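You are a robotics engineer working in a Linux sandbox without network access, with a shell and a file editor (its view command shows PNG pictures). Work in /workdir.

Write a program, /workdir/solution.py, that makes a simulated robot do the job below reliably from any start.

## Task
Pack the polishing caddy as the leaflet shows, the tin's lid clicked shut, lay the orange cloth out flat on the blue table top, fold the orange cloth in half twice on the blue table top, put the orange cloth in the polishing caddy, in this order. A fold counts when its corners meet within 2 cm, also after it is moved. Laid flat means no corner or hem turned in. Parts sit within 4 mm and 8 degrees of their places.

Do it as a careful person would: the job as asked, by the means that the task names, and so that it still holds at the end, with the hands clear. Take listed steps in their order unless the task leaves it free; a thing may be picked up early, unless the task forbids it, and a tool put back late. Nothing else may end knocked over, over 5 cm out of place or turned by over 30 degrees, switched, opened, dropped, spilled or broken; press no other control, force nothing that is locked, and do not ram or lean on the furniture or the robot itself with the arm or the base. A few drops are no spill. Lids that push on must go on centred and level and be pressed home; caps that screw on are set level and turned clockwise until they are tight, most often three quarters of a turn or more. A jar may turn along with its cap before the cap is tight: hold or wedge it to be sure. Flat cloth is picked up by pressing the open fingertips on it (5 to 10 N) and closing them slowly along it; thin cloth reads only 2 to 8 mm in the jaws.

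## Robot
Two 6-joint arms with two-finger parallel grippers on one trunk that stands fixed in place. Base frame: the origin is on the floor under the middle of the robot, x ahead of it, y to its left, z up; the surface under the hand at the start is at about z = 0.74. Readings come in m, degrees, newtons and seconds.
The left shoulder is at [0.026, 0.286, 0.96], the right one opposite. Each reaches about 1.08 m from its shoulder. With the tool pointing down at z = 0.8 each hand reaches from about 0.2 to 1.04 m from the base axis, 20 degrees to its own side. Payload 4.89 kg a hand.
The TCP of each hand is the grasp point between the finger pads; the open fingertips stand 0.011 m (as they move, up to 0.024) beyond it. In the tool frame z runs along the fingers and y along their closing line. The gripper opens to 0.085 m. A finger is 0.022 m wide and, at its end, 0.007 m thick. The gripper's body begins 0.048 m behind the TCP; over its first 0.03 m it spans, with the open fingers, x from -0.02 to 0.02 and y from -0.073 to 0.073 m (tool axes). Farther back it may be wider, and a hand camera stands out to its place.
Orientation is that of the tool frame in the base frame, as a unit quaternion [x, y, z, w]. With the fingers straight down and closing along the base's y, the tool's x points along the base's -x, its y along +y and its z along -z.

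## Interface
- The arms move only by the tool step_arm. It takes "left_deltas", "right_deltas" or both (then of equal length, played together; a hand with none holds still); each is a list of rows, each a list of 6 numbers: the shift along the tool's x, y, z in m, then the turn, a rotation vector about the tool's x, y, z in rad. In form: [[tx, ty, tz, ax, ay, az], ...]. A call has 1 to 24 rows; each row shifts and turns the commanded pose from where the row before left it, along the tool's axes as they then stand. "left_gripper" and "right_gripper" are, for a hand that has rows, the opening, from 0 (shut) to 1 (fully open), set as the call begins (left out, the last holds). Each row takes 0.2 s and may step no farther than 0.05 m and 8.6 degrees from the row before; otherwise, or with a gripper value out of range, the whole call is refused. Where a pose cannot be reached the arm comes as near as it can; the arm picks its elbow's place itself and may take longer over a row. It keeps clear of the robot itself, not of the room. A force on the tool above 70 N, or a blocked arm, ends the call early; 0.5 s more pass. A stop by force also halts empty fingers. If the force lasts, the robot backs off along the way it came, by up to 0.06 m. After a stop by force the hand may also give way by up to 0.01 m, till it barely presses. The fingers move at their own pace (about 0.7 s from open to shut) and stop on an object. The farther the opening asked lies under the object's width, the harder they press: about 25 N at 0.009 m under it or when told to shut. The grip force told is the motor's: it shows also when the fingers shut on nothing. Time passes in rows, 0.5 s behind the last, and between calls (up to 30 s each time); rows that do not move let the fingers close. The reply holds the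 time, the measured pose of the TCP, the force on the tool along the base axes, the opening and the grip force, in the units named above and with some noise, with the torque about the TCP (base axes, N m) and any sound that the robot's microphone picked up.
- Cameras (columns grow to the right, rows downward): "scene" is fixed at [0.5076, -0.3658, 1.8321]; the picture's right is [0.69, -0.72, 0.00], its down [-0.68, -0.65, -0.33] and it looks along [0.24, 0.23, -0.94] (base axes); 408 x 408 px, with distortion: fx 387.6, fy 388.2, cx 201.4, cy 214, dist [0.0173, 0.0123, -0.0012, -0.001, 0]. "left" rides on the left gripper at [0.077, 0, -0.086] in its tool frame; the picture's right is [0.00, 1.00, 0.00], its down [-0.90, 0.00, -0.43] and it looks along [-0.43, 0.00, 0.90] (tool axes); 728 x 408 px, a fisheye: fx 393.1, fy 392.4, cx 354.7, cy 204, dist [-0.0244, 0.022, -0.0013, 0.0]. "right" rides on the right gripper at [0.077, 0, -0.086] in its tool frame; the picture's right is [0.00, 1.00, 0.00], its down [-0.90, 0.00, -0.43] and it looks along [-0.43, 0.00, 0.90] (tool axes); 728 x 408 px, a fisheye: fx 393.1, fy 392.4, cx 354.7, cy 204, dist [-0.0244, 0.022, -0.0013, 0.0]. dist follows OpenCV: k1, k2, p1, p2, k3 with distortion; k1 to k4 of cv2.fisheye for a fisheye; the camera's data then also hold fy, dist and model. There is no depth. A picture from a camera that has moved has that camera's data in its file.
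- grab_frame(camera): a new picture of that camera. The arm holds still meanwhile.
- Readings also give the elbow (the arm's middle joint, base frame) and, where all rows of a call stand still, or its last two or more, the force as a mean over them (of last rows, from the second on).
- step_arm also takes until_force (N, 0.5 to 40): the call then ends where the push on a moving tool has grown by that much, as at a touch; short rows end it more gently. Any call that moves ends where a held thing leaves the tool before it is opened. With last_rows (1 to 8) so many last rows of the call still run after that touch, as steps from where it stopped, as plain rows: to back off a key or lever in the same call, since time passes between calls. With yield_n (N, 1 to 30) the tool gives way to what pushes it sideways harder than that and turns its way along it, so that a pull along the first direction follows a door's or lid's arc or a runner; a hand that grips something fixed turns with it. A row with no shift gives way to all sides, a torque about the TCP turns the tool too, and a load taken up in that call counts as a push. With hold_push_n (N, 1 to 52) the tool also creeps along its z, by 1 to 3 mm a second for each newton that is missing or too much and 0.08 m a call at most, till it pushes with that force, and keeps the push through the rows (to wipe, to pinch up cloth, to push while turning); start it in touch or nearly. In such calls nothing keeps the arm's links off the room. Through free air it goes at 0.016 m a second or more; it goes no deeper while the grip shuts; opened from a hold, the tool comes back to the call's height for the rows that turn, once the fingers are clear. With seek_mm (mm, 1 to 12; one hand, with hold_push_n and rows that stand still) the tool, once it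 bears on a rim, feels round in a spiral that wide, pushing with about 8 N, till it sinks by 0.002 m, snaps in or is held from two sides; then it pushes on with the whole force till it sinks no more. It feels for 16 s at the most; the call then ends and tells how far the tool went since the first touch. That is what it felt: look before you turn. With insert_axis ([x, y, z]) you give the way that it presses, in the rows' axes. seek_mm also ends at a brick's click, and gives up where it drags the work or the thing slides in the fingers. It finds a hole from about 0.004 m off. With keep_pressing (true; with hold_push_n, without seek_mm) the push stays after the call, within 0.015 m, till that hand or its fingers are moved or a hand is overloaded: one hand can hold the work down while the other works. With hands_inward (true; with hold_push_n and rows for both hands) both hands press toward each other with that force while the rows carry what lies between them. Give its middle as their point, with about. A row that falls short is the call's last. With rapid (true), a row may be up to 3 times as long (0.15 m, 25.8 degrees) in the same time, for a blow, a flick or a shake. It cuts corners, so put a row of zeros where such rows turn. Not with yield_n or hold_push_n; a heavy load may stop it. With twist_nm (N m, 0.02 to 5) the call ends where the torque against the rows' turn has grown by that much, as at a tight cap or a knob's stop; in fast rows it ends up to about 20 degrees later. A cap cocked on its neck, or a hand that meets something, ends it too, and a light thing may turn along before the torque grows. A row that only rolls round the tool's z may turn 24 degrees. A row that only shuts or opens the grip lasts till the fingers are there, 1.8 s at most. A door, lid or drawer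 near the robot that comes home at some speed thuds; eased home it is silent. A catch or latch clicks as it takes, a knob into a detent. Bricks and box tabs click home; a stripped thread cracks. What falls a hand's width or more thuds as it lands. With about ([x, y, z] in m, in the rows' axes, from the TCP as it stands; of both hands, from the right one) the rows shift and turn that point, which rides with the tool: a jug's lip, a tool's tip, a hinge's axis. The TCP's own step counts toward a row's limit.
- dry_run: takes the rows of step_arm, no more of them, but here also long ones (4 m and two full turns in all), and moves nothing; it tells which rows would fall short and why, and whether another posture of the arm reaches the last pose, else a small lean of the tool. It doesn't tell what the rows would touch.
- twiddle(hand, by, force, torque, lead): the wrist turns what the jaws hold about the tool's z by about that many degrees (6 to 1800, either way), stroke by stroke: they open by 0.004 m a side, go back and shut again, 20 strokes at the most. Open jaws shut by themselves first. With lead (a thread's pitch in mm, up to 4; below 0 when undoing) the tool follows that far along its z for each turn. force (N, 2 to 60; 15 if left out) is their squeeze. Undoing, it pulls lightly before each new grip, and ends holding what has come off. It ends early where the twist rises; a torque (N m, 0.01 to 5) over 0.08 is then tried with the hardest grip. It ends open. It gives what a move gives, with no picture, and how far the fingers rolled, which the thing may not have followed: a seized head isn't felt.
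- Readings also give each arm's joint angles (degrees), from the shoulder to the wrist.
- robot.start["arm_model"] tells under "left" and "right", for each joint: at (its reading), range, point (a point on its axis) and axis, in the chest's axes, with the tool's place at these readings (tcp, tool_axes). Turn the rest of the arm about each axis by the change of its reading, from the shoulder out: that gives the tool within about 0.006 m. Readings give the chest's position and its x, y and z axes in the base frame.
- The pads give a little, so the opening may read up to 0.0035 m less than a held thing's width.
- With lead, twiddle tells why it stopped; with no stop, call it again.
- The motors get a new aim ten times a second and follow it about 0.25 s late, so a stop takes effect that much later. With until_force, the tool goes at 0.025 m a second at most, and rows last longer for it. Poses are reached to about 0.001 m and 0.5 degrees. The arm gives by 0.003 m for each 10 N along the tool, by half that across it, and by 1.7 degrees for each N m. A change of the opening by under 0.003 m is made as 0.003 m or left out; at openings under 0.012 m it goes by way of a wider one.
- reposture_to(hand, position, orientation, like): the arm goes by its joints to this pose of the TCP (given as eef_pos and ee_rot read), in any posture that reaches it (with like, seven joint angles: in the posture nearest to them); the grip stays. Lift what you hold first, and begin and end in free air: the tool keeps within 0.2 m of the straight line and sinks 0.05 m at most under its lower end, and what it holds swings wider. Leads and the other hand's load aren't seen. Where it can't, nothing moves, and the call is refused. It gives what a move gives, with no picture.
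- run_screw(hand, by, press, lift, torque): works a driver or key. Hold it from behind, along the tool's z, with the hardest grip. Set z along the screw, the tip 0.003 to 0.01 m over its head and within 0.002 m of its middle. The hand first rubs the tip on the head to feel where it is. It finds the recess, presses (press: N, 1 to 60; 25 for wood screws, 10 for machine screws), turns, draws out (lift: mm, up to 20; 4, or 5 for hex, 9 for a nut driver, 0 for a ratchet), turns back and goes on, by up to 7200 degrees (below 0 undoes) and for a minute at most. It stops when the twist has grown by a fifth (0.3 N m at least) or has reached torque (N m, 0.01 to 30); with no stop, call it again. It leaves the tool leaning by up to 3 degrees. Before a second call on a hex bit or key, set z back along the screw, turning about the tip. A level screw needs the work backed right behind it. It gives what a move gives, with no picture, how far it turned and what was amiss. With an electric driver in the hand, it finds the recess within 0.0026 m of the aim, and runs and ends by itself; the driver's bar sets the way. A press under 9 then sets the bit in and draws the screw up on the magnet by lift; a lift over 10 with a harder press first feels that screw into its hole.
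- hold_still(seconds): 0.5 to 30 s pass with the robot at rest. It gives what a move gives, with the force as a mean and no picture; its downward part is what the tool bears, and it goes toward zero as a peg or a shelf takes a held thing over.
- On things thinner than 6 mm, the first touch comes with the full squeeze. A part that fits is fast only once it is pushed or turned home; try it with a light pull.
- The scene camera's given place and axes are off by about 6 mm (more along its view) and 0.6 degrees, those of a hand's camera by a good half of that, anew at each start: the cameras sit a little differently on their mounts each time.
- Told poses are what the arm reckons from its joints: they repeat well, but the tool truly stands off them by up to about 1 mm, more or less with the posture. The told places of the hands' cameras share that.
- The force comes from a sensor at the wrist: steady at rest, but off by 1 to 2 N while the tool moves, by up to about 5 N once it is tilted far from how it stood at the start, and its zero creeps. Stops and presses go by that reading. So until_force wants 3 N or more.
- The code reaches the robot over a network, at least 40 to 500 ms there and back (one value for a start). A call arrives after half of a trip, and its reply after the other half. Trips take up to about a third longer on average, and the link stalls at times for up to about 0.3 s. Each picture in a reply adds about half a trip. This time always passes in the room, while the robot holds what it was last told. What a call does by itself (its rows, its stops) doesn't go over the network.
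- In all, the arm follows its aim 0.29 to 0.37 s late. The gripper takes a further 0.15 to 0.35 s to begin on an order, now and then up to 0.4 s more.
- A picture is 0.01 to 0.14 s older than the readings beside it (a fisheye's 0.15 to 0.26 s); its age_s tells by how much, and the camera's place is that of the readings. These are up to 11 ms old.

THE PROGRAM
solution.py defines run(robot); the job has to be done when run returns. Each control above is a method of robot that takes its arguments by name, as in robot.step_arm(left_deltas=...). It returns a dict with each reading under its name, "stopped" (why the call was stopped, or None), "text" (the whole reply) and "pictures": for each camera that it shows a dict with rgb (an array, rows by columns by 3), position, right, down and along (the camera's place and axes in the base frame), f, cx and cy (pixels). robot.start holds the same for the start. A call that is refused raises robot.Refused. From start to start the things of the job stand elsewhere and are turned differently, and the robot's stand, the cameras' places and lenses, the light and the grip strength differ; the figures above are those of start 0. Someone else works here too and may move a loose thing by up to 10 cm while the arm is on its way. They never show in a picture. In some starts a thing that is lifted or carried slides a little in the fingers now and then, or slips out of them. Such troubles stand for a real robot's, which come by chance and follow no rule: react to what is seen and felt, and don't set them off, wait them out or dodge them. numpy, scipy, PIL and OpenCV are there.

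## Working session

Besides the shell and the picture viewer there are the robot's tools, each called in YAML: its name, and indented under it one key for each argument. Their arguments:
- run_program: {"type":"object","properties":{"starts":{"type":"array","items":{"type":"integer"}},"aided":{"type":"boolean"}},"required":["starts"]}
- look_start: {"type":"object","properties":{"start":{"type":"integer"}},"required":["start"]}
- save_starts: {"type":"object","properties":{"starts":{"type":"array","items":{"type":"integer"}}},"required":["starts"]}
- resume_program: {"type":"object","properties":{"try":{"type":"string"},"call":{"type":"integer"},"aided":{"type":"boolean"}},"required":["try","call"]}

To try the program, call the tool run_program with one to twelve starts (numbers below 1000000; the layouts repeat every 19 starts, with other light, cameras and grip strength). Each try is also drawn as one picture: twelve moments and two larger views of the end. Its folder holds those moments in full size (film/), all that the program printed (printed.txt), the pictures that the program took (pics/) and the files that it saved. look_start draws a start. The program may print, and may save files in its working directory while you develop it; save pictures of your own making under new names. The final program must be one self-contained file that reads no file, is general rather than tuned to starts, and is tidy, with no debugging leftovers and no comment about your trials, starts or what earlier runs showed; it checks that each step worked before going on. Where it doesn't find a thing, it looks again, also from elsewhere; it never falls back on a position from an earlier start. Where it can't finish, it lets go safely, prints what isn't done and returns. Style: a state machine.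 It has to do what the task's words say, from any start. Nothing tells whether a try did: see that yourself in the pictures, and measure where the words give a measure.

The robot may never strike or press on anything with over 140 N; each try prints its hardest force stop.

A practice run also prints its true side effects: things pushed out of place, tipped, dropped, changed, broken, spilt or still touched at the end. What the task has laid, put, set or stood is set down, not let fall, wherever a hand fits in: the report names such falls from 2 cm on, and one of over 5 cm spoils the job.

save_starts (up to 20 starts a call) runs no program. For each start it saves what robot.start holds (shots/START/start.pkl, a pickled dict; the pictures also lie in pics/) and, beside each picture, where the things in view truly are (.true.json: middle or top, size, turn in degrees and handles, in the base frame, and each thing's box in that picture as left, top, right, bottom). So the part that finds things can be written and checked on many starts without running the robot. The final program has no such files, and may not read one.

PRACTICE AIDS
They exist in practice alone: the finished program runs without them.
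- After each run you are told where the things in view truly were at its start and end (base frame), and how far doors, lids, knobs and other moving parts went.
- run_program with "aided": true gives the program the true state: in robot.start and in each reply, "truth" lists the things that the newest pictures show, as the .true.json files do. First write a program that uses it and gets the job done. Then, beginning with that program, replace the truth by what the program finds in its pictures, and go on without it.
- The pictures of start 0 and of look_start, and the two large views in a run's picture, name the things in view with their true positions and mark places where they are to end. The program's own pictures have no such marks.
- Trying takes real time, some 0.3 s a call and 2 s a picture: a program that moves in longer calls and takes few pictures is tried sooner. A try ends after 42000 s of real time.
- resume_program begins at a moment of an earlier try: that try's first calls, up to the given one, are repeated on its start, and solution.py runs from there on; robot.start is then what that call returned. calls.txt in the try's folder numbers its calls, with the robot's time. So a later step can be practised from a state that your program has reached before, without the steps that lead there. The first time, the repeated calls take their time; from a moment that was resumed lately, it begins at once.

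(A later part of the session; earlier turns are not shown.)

View /workdir/tmp/m.png

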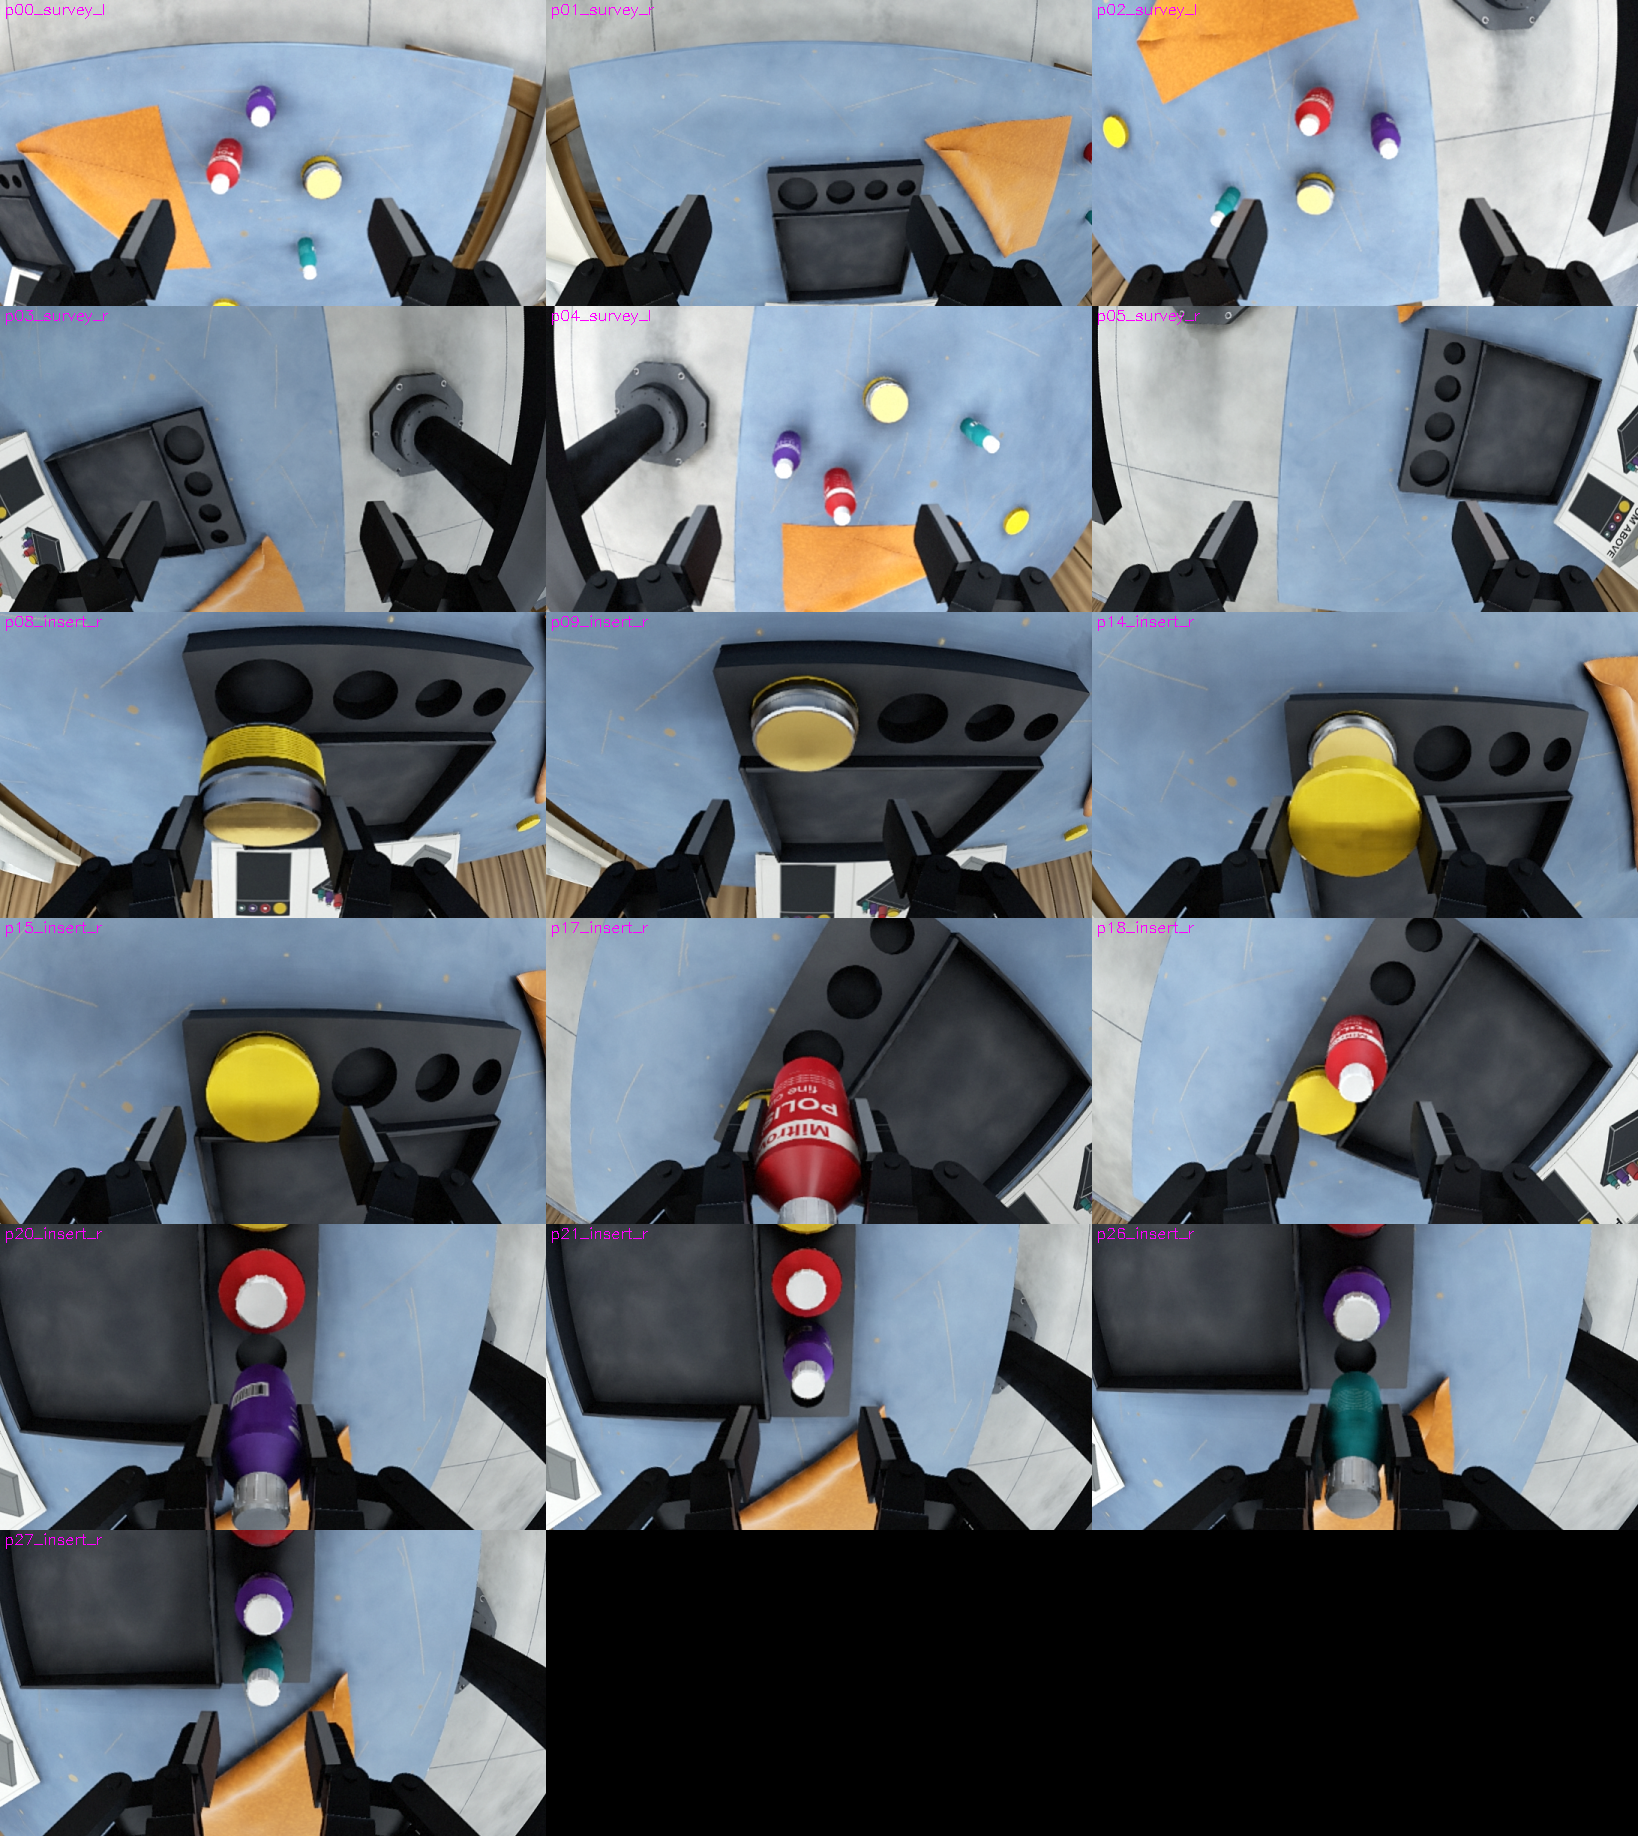

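```bash
cd /workdir && ls && wc -l src/* dev/*
```

```text
an.py
an2.py
an3.py
an4.py
dev
mk.py
mont.py
pics
runs
shots
show.sh
solution.py
src
start0
sum.sh
tmp
tools_sheet.py
tools_tab.py
  219 src/motion.py
   49 src/pack.py
   38 dev/cam.py
   35 dev/cl4.py
   47 dev/cl5.py
   21 dev/e1.py
   78 dev/e10.py
  118 dev/e11.py
   34 dev/e2.py
   74 dev/e3.py
   82 dev/e4.py
   61 dev/e5.py
   63 dev/e6.py
   74 dev/e7.py
  104 dev/e8.py
   88 dev/e9.py
   23 dev/fake.py
   30 dev/fake2.py
   29 dev/hook.py
   69 dev/lib0.py
   91 dev/lib1.py
  126 dev/lib2.py
  140 dev/p1.py
 1693 total
```

```bash
cd /workdir && cat src/motion.py
```

```text
"""Packs the polishing caddy, lays the cloth flat, folds it twice and lays it in the caddy's tray."""
from collections import namedtuple

import cv2
import numpy as np
from scipy.optimize import least_squares
from scipy.spatial.transform import Rotation

X, Y, Z = np.eye(3)
HANDS = ("left", "right")
TABLE = 0.74                      # height of the table top
FULL = 0.085                      # widest opening of the jaws
TIP = 0.0245                      # how far the shut fingertips stand beyond the TCP
DOWN = np.diag([-1.0, 1.0, -1.0])


class Trouble(Exception):
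    """A step did not work out."""


# ---------------------------------------------------------------- geometry
# A pose is [x, y, z, yaw, lean_x, lean_y]: the TCP, the roll about the fingers and how many
# degrees the fingers lean from straight down toward the base's x and y.

def norm(v):
    return np.linalg.norm(v, axis=-1)


def unit(v):
    return np.asarray(v, float) / norm(v)


def at(v, z):
    return np.array([v[0], v[1], z], float)


def flat(v):
    return at(v, 0.0)


def heading(v):
    return np.degrees(np.arctan2(v[1], v[0]))


def toward(angle):
    return np.array([np.cos(np.radians(angle)), np.sin(np.radians(angle)), 0.0])


def wrap(angle, period=360.0):
    return (angle + period / 2) % period - period / 2


def spin(degrees):
    return cv2.Rodrigues(np.radians(np.asarray(degrees, float)))[0]


def turn(angle):
    return spin(Z * angle)


def tip_reach(opening):
    """How far the fingertips stand beyond the TCP at this opening."""
    return TIP - 0.057 * (0.9956 - np.sqrt(1 - (opening / 0.114 - 0.094) ** 2))


def axes(pose):
    return spin([pose[5], -pose[4], 0.0]) @ turn(pose[3]) @ DOWN


def pose_at(point, yaw=0.0, lean=(0.0, 0.0), back=0.0):
    """The pose whose TCP stands `back` behind the point."""
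    pose = np.array([*point, yaw, lean[0], lean[1]], float)
    pose[:3] -= axes(pose)[:, 2] * back
    return pose


def pose_of(point, frame, near_yaw, back=0.0):
    """As pose_at, for tool axes given as a matrix."""
    side = np.hypot(*frame[:2, 2])
    lean = frame[:2, 2] * np.degrees(np.arctan2(side, -frame[2, 2])) / max(side, 1e-9)
    yaw = heading((spin([-lean[1], lean[0], 0.0]) @ frame @ DOWN)[:, 0])
    return pose_at(point, near_yaw + wrap(yaw - near_yaw), lean, back)


def shifted(pose, by):
    return np.r_[pose[:3] + by, pose[3:]]


def box_points(xs, ys, zs):
    return np.stack(np.meshgrid(xs, ys, zs), -1).reshape(-1, 3)


def hand_points(opening):
    """Points on the outside of the fingers, the gripper, its camera and the wrist, in tool axes."""
    half, tip = opening / 2, tip_reach(opening)
    side = np.vstack([box_points([-0.011, 0, 0.011], [half, half + 0.008], [tip, tip - 0.018]),
                      box_points([-0.014, 0.014], [half, half + 0.02], [tip - 0.038]),
                      box_points([-0.02, 0, 0.02], [0.02, 0.035, 0.05 + half / 2], [-0.04, -0.07])])
    ring = np.array([toward(a) for a in range(0, 360, 30)])
    return np.vstack([side, side * [1, -1, 1],
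                      box_points([0.058, 0.077, 0.096], [-0.018, 0.018], [-0.068, -0.1]),
                      box_points([-0.06], [-0.025, 0.025], [-0.08, -0.13]),
                      *[ring * r - Z * z for r, z in ((0.04, 0.078), (0.045, 0.13), (0.06, 0.19), (0.065, 0.26))]])


def clearance(points, posts):
    """Least gap between points and upright posts, given as rows of x, y, radius and top."""
    if not len(posts):
        return 1.0
    beside = norm(points[:, None, :2] - posts[:, :2]) - posts[:, 2]
    return np.maximum(beside, points[:, None, 2] - posts[:, 3]).min()


# ---------------------------------------------------------------- the arms

class Reach:
    """Tells from the arm's model whether it can take a pose."""

    def __init__(self, start, hand):
        model = start["arm_model"][hand]
        p, normal = np.array(model["point"]), np.array(model["axis"][1])
        span = lambda a, b: norm((a - b) - normal * ((a - b) @ normal))
        self.base = p[0] + start["chest position"]
        self.offset = (p[5] - p[0]) @ normal
        self.length = span(p[3], p[1]) + span(p[4], p[3])
        self.link = span(at(p[6], p[5][2]), p[5])
        self.hand = p[5][2] - model["tcp"][2]

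    def spare(self, pose):
        """Length that the arm has to spare at this pose; below zero if the wrist cannot roll so far."""
        x, _, z = axes(pose).T
        wrist = pose[:3] - self.hand * z - self.base
        plane = heading(wrist) - np.degrees(np.arcsin(np.clip(self.offset / np.hypot(*wrist[:2]), -1, 1)))
        out = toward(plane)
        u = unit([-z[2], z @ out])
        back = -u[0] * out - u[1] * Z
        roll = np.degrees(np.arctan2(np.cross(x, back) @ z, back @ x))
        roll = pose[3] - plane + wrap(roll - pose[3] + plane)
        stretch = np.hypot(*(np.array([wrist @ out, wrist[2]]) - self.link * u))
        return min(self.length - stretch, (170 - abs(roll)) * 0.002, (np.hypot(*wrist[:2]) - 0.22))


class Arms:
    """Moves the hands through poses in the base frame and keeps the newest readings."""

    def __init__(self, robot):
        self.robot, self.last = robot, robot.start
        self.reach = {h: Reach(robot.start, h) for h in HANDS}
        self.aim = {h: np.zeros(6) for h in HANDS}
        self.aim = {h: self.measured(h) for h in HANDS}
        self.adrift = set()       # hands whose aim is only estimated, after a stop or a push

    def measured(self, hand):
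        frame = Rotation.from_quat(self.last[hand + "_ee_rot"]).as_matrix()
        return pose_of(self.last[hand + "_eef_pos"], frame, self.aim[hand][3])

    def force(self, hand):
        return np.array(self.last[hand + "_ft_force"])

    def width(self, hand):
        return self.last[hand + "_width"]

    def path(self, waypoints, step, angle):
        now = {h: self.aim[h] for h in waypoints[0]}
        path = {h: [] for h in now}
        for goal in waypoints:
            count = max(max(norm((goal[h] - now[h])[:3]) / step, norm((goal[h] - now[h])[3:]) / angle) for h in now)
            for h in now:
                path[h] += list(np.linspace(now[h], goal[h], max(1, int(np.ceil(count - 1e-6))) + 1)[1:])
            now = goal
        return path

    def rows(self, hand, poses):
        return [[*map(float, axes(a).T @ (b - a)[:3]), *map(float, Rotation.from_matrix(axes(a).T @ axes(b)).as_rotvec())]
                for a, b in zip([self.aim[hand]] + poses, poses)]

    def move(self, *waypoints, step=0.048, angle=8.0, grip=None, **options):
        """Goes through waypoints ({hand: pose}). Returns False if the robot stopped it on the way."""
        path = self.path(waypoints, step, angle)
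        for first in range(0, len(next(iter(path.values()))), 24):
            part = {h: poses[first:first + 24] for h, poses in path.items()}
            orders = {h + "_deltas": self.rows(h, poses) for h, poses in part.items()}
            if grip is not None:
                orders.update({h + "_gripper": float(np.clip(grip / FULL, 0, 1)) for h in part})
            self.last = self.robot.step_arm(**orders, **options)
            short = "out of reach" in self.last["text"]
            for h, poses in part.items():
                self.keep_track(h, poses[-1], short or self.last["stopped"] or "seek_mm" in options, "hold_push_n" in options)
            if short:
                raise Trouble("an arm could not reach a pose")
            if self.last["stopped"]:
                return False
        return True

    def keep_track(self, hand, goal, cut_short, pushed):
        self.aim[hand] = goal
        seen, give = self.measured(hand), 0.0003 * self.force(hand)
        loaded = norm(self.force(hand)) > 3
        if cut_short:
            self.aim[hand] = shifted(seen, -give * loaded)
            self.adrift.add(hand)
        elif pushed:
            along = axes(seen)[:, 2]
            self.aim[hand] = shifted(goal, along * (((seen - goal)[:3] - give) @ along))
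            self.adrift.add(hand)
        elif hand in self.adrift and not loaded:
            self.aim[hand] = seen
            self.adrift.discard(hand)

    def go(self, *waypoints, **options):
        """A move through free air, which nothing should stop."""
        if not self.move(*waypoints, **options):
            raise Trouble(self.last["stopped"])

    def stay(self, hands, rows=1, **options):
        return self.move(*[{h: self.aim[h] for h in hands}] * rows, **options)

    def nudge(self, hands, by, **options):
        return self.move({h: shifted(self.aim[h], by) for h in hands}, **options)
```

```bash
cd /workdir && cat src/pack.py dev/p1.py dev/hook.py dev/cam.py
```

```text
# ---------------------------------------------------------------- the things

# width, height: of the part; grip: height of the fingertips over its foot; well: where it goes along the row
Part = namedtuple("Part", "width height grip well")
PARTS = {"wax tin": Part(0.054, 0.034, 0.020, -0.070),
         "wax tin lid": Part(0.056, 0.013, 0.002, -0.070),
         "polish bottle": Part(0.038, 0.096, 0.034, -0.010),
         "tire shine bottle": Part(0.032, 0.086, 0.029, 0.041),
         "glass cleaner bottle": Part(0.026, 0.076, 0.028, 0.0865)}
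TIN, LID = list(PARTS)[:2]
WELL_ROW = 0.1055                 # the caddy's own y of its wells
FLOOR, BLOCK, RIM = TABLE + 0.004, TABLE + 0.020, TABLE + 0.030
PARK = {"left": pose_at([0.42, 0.58, 1.0]), "right": pose_at([0.50, -0.45, 1.0])}
OTHER = {"left": "right", "right": "left"}


def on_caddy(caddy, points):
    """From the caddy's own x and y, and a height, to the base frame. caddy is [x, y, yaw]."""
    return np.asarray(points, float) @ turn(caddy[2]).T + flat(caddy)


def seat(caddy, name):
    return on_caddy(caddy, [PARTS[name].well, WELL_ROW, FLOOR + (0.023 if name == LID else 0.0)])


def outline(corners, gap=0.012):
    return np.vstack([np.linspace(a, b, int(norm(b - a) / gap) + 2) for a, b in zip(corners, np.roll(corners, -1, 0))])


def rectangle(x0, x1, y0, y1, z):
    return np.array([[x0, y0, z], [x1, y0, z], [x1, y1, z], [x0, y1, z]])


def as_posts(points, radius):
    return np.insert(np.reshape(points, (-1, 3)), 2, radius, axis=1)


def holding(name, foot, yaw, tilt):
    """The hand's pose on a part that stands at foot; tilt leans the fingers about their closing line."""
    part, sine = PARTS[name], np.sin(np.radians(tilt))
    pad = min(0.018, (part.height - part.grip) / 2)
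    tips = foot + Z * (part.grip + 0.011 * abs(sine)) + toward(yaw) * pad * sine
    return pose_at(tips, yaw, toward(yaw)[:2] * tilt, tip_reach(part.width))


def wide(name):
    return min(FULL, PARTS[name].width + 0.026)

class Job:
    def __init__(s,robot,V):
        s.robot=robot; s.arms=Arms(robot); s.V=V; s.parts={}; s.packed=[]
    def look(s,cam): return s.robot.grab_frame(camera=cam)
    def truth(s):
        T=s.robot.T; K=T['polishing caddy']; s.caddy=np.array([*K['centre'][:2],K['yaw']])
        for n in PARTS: s.parts[n]=np.array(T[n]['centre'])-Z*PARTS[n].height/2
        s.edge=T['blue table top_top']['top'][0]-0.39; s.cloth=np.array(T['orange cloth']['corners'])
        L=T.get('caddy leaflet'); s.leaf=np.zeros((0,4))
        if L: s.leaf=np.vstack([as_posts(outline(rectangle(-.21,.21,-d,d,z),0.03)@turn(L['yaw']).T+flat(L['centre']),0.01) for d,z in((.09,.80),(.06,.89),(.03,1.0))])
    def survey(s):
        s.arms.go({h:at_ for h,at_ in(('left',pose_at([0.56,0.28,1.02])),('right',pose_at([0.56,-0.33,1.02])))})
        for h in HANDS: s.look(h)
        for a in(1,-1):
            s.arms.go({'left':pose_at([0.60,0.28-0.07*a,1.02],80*a),'right':pose_at([0.60,-0.33-0.07*a,1.02],80*a)})
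            for h in HANDS: s.look(h)
        s.look('scene'); s.truth()
    def posts(s,but=()):
        rows=[[*s.parts[n][:2],PARTS[n].width/2,s.parts[n][2]+PARTS[n].height] for n in s.parts if n not in but]
        tray=outline(on_caddy(s.caddy,rectangle(-0.1075,0.1075,-0.138,0.0685,RIM)),0.006)
        block=outline(on_caddy(s.caddy,rectangle(-0.105,0.105,0.075,0.135,BLOCK-0.002)))
        cloth=outline(s.cloth*[1,1,0]+Z*(TABLE+0.006))
        return np.vstack([rows,as_posts(tray,0.002),as_posts(block,0.005),as_posts(cloth,0.003),s.leaf])
    def best_yaw(s,h,name,foot,tilt,opening,rise,near):
        posts=s.posts((name,TIN) if name==LID and foot[2]>BLOCK else (name,)); posts=posts[norm(posts[:,:2]-foot[:2])<0.3]
        hull=hand_points(opening); best=(np.inf,None)
        for yaw in range(-195,226,15):
            P=holding(name,foot,yaw,tilt)
            if min(s.arms.reach[h].spare(P),s.arms.reach[h].spare(shifted(P,Z*rise)))<0.012: continue
            pts=hull@axes(P).T+P[:3]; gap=clearance(pts,posts)
            if gap<0.002: continue
            cost=abs(yaw-near)/90+0.02/min(gap,0.03)+max(0,-P[4])/10
            if cost<best[0]: best=(cost,yaw)
        return best
    def plan(s,h,name,foot,goal):
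        best=(np.inf,)
        for tilt in(0,10,-10,20,-20,30,-30):
            if abs(tilt)>s.V['tilt'] and h=='right' and foot[1]>0.1 and s.moved!=name: continue
            c,yaw=s.best_yaw(h,name,foot,tilt,wide(name),0.11,10)
            if yaw is None: continue
            c2,yaw2=s.best_yaw(h,name,goal,tilt,PARTS[name].width+0.012,0.09,yaw*0.5)
            if c+c2+abs(tilt)/6<best[0]: best=(c+c2+abs(tilt)/6,tilt,yaw,yaw2)
        return best
    def spot(s,name):
        posts=s.posts((name,)); r=PARTS[name].width/2; C=[]
        for p in box_points(np.arange(s.edge+0.06,s.edge+0.36,0.03),np.arange(-0.3,0.36,0.03),[TABLE]):
            if cv2.pointPolygonTest(s.cloth[:,:2].astype(np.float32),tuple(p[:2]),False)>0 or norm(p[:2]-s.caddy[:2])<0.15: continue
            gap=clearance(p[None],posts)-r
            if gap<0.02 or min(s.arms.reach[h].spare(holding(name,p+Z*0.11,0,0)) for h in HANDS)<0.02: continue
            C.append((norm(p-s.parts[name])+norm(p-seat(s.caddy,name))+0.01/min(gap,0.06),p))
        for c,p in sorted(C,key=lambda c:c[0])[:12]:
            if s.plan('right',name,p,seat(s.caddy,name))[0]<20:
                pl=s.plan('left',name,s.parts[name],p)
                if pl[0]<30: return p,pl
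        raise Trouble('no spot')
    def travel(s,h,goal,name=None,grip=None):
        A=s.arms; o=OTHER[h]; start=A.aim[h]; posts=s.posts((name,)); hull=hand_points(A.width(h) if grip is None else max(grip,A.width(h)))
        if name: hull=np.vstack([hull,s.load])
        best=(np.inf,)
        for z in np.arange(0.80,1.02,0.02):
          for via in(0,0.1):
            a,b=start.copy(),goal.copy(); a[2]=max(a[2],z); b[2]=max(b[2],z); m=shifted((a+b)/2,-X*via)
            line=np.vstack([np.linspace(a,m,int(norm((a-m)[:3])/0.02)+2),np.linspace(m,b,int(norm((b-m)[:3])/0.02)+2)])
            gap=min(clearance(hull@axes(p).T+p[:3],posts) for p in line); sp=min(A.reach[h].spare(p) for p in line[::2])
            cost=z+via+10*max(0,0.015-gap)*10+100*max(0,0.005-sp)
            if cost<best[0]: best=(cost,a,m,b,gap,sp)
          if best[0]<z+0.02: break
        log('travel',h,best[1][2],best[3][2],best[4],best[5])
        W=[w for w in(best[1],best[2],best[3],goal)]; W=[w for w,p in zip(W,[start]+W) if norm(w-p)>1e-4] or [goal]
        if norm(A.aim[o]-PARK[o])>0.01:
            up=A.aim[o].copy(); up[2]=max(up[2],0.93)
            if norm((A.aim[o]-goal)[:3])<0.55 or up[2]>A.aim[o][2]: A.go({o:(up+PARK[o]*0.15)/1.15},{o:PARK[o]},grip=FULL)
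            else: A.go({o:PARK[o],h:W.pop(0)})
        if W: A.go(*[{h:w} for w in W],grip=grip)
    def pick(s,h,name,goal,pl):
        A=s.arms; part=PARTS[name]
        for _ in range(3):
            c,tilt,yaw,yaw2=pl; foot=s.parts[name]; log('pick',h,name,foot,pl)
            s.travel(h,shifted(holding(name,foot,yaw,tilt),Z*0.10),grip=wide(name))
            s.look(h); s.truth()
            if norm(foot-s.parts[name])<0.008: break
            log('MOVED',name); pl=s.plan(h,name,s.parts[name],goal)
            if pl[0]>50: return False
        P=holding(name,s.parts[name],yaw,tilt)
        A.go({h:shifted(P,Z*(part.height-part.grip+0.006))},step=0.03)
        A.go({h:P},until_force=6)
        A.stay([h],1,grip=part.width-0.012)
        if abs(A.width(h)-part.width)>0.007: raise Trouble('missed')
        ring=np.array([toward(a) for a in range(0,360,45)])*part.width/2
        s.load=(ring+s.parts[name]-P[:3])@axes(P); s.tilt=tilt
        return True
    def set_down(s,h,name,foot,yaw):
        A=s.arms; P=holding(name,foot,yaw,s.tilt)
        s.travel(h,shifted(P,Z*0.04),name); s.look(h)
        A.go({h:shifted(P,Z*0.008)},step=0.02); A.move({h:shifted(P,-Z*0.012)},until_force=4,step=0.004)
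        s.let_go(h,name); s.look(h); s.truth(); log('set',name,s.parts[name]-foot,s.robot.T[name].get('tilt'))
    def let_go(s,h,name):
        A=s.arms; A.stay([h],1,grip=PARTS[name].width+0.012); A.nudge([h],Z*(PARTS[name].height-PARTS[name].grip+0.035),step=0.025)
    def insert(s,name):
        A=s.arms; h='right'
        for _ in range(3):
            foot=seat(s.caddy,name); c,yaw=s.best_yaw(h,name,foot,s.tilt,PARTS[name].width+0.012,0.09,A.aim[h][3]*0.5); log('insert',name,c,yaw)
            s.travel(h,shifted(holding(name,foot,yaw,s.tilt),Z*0.06),name); s.look(h); s.truth()
            if norm(foot-seat(s.caddy,name))<0.008: break
            log('MOVED caddy')
        off=s.V['err']*toward(np.random.default_rng(int(foot[0]*1e4)).uniform(0,360))
        foot=seat(s.caddy,name); P=holding(name,foot+off,yaw,s.tilt); log('inhand',name,s.parts[name]-(A.aim[h]-holding(name,np.zeros(3),yaw,s.tilt))[:3],s.robot.T[name].get('tilt'),'off',off)
        A.go({h:shifted(P,Z*(0.017 if name==LID else 0.022))},step=0.02); A.move({h:shifted(P,-Z*0.008)},until_force=4,step=0.004)
        high=lambda:A.measured(h)[2]-P[2]; log('high',high()); down=(axes(P).T@-Z).tolist()
        if high()>0.008:
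            A.stay([h],2,hold_push_n=10,seek_mm=5,insert_axis=down); log('high',high(),(A.measured(h)-P)[:2])
        if name==LID:
            if s.V['press']=='hold':
                A.stay([h],6,hold_push_n=48,insert_axis=down); log('high',high())
                A.nudge([h],Z*0.012); s.let_go(h,name)
            else:
                s.let_go(h,name); s.look(h); s.truth(); log('lid',s.parts[name]-foot,s.robot.T[name].get('tilt'))
                Q=pose_at(foot+Z*0.013,yaw,toward(yaw)[:2]*min(abs(s.tilt),10)*np.sign(s.tilt),TIP)
                A.go({h:shifted(Q,Z*0.03)},grip=0); A.go({h:shifted(Q,Z*0.012)}); A.move({h:shifted(Q,-Z*0.01)},until_force=4,step=0.004)
                A.stay([h],6,hold_push_n=48); A.nudge([h],Z*0.06,grip=FULL)
        else: s.let_go(h,name)
        s.look(h); s.truth(); log('RESULT',name,s.parts[name]-seat(s.caddy,name),s.robot.T[name].get('tilt'),s.caddy)
    def pack(s,name):
        s.moved=None
        for _ in range(4):
            goal=seat(s.caddy,name); pl=s.plan('right',name,s.parts[name],goal)
            if pl[0]<20:
                if s.pick('right',name,goal,pl): s.insert(name); return
            else:
                p,pl=s.spot(name)
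                if s.pick('left',name,p,pl): s.set_down('left',name,p,pl[3]); s.moved=name
def run(robot):
    spy=Spy(robot); k=KEYS.get(round(float(robot.start['pictures']['scene']['position'].sum()),4),0)
    V=dict(tilt=(30,0,20)[k%3],press=('hold','tips')[k%2],err=(0,0.002,0.001,0.003)[k%4]); log(k,V)
    try:
        J=Job(spy,V); J.survey()
        for n in PARTS: J.pack(n)
        J.travel('right',pose_at(at(J.caddy,0.98)-X*0.05),grip=FULL); J.look('right'); J.look('scene')
    except Exception: log(traceback.format_exc()[-900:])

import pickle, traceback, time
_f=open('log.txt','w')
def log(*a):
    print(*[np.round(x,4).tolist() if isinstance(x,np.ndarray) else (round(float(x),4) if isinstance(x,float) else x) for x in a],file=_f,flush=True)
def things(r):
    return {x['name']+('_top' if 'top' in x else ''):x for x in (r.get('truth') or [])}
class Spy:
    def __init__(s,robot): s.r=robot; s.start=robot.start; s.Refused=robot.Refused; s.n=0; s.last=robot.start; s.T=things(robot.start); s.calls=0
    def who(s):
        import sys; f=sys._getframe(2); n=[]
        while f and len(n)<2:
            if f.f_code.co_name not in('move','go','stay','nudge','look','<lambda>','<listcomp>','<dictcomp>'): n.append(f.f_code.co_name)
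            f=f.f_back
        return n[1]+'.'+n[0]
    def step_arm(s,**k):
        L=s.last=s.r.step_arm(**k); s.calls+=1; s.T.update(things(L))
        hs=[h for h in HANDS if h+'_deltas' in k]
        notes=[l[:230] for l in L['text'].split('\n') if not l.startswith(('left_','right_','clock','chest','stops so')) and 'joints allow' not in l]
        log(f'#{s.calls} t{L["clock"]}',s.who(),len(k[hs[0]+'_deltas']),{a:(round(v,2) if isinstance(v,float) else v) for a,v in k.items() if 'deltas' not in a and 'axis' not in a},*[f"{h[0]} {L[h+'_eef_pos']} F{L[h+'_ft_force']} w{L[h+'_width']}" for h in hs],*notes)
        return L
    def dry_run(s,**k): s.calls+=1; return s.r.dry_run(**k)
    def hold_still(s,**k): s.calls+=1; return s.r.hold_still(**k)
    def grab_frame(s,camera):
        r=s.r.grab_frame(camera=camera); s.calls+=1; s.T.update(things(r)); tag=s.who().split('.')[1]
        d=dict(r['pictures'][camera]); d['truth']=things(r); d['all']=dict(s.T); d['reading']={k:v for k,v in s.last.items() if k not in('pictures','truth','text','arm_model')}
        name=f'p{s.n:02d}_{tag}_{camera[0]}'; cv2.imwrite(name+'.png',np.asarray(d.pop('rgb'))[...,::-1]); pickle.dump(d,open(name+'.pkl','wb')); s.n+=1
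        log(f'#{s.calls} pic',name)
        return r
import numpy as np, cv2
from scipy.spatial.transform import Rotation
class View:
    """A picture with its camera: maps between the base frame and pixels."""
    def __init__(self, picture, mount=np.zeros(6)):
        self.picture, self.rgb = picture, np.asarray(picture["rgb"])
        told = np.column_stack([picture[k] for k in ("right", "down", "along")])
        told = Rotation.from_matrix(told).as_matrix()
        self.origin = np.array(picture["position"]) + told @ mount[:3]
        self.axes = told @ Rotation.from_rotvec(mount[3:]).as_matrix()
        self.focal = np.array([picture["f"], picture.get("fy", picture["f"])])
        self.centre = np.array([picture["cx"], picture["cy"]])
        self.dist = np.array(picture.get("dist", np.zeros(4)), float)
        self.fisheye = picture.get("model") == "fisheye"
    def bend(self, angle):
        return angle * np.polyval([*self.dist[3::-1], 1.0], angle ** 2)
    def pixels(self, points):
        p = (np.asarray(points, float) - self.origin) @ self.axes
        r = np.hypot(p[..., 0], p[..., 1]) + 1e-12
        if self.fisheye:
            return self.centre + self.focal * p[..., :2] * (self.bend(np.minimum(np.arctan2(r, p[..., 2]), 1.5)) / r)[..., None]
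        k1, k2, p1, p2, k3 = self.dist
        x, y = np.moveaxis(np.clip(p[..., :2] / np.maximum(p[..., 2:], 1e-6), -1.5, 1.5), -1, 0)
        s = x * x + y * y; g = 1 + s * (k1 + s * (k2 + s * k3))
        return self.centre + self.focal * np.stack([x * g + 2 * p1 * x * y + p2 * (s + 2 * x * x), y * g + p1 * (s + 2 * y * y) + 2 * p2 * x * y], -1)
    def rays(self, pixels):
        q = (np.asarray(pixels, float) - self.centre) / self.focal
        r = np.hypot(q[..., 0], q[..., 1]) + 1e-12
        angle = r.copy()
        for _ in range(8):
            angle = angle + r - self.bend(angle)
        return np.concatenate([q * (np.sin(angle) / r)[..., None], np.cos(angle)[..., None]], -1) @ self.axes.T
    def on_plane(self, pixels, z):
        d = self.rays(pixels)
        return self.origin + d * ((z - self.origin[2]) / np.minimum(d[..., 2], -1e-6))[..., None]
    def sample(self, image, points, outside=0):
        p = self.pixels(points).astype(np.float32)
        return cv2.remap(image, p[..., 0], p[..., 1], cv2.INTER_LINEAR, borderValue=outside)
```

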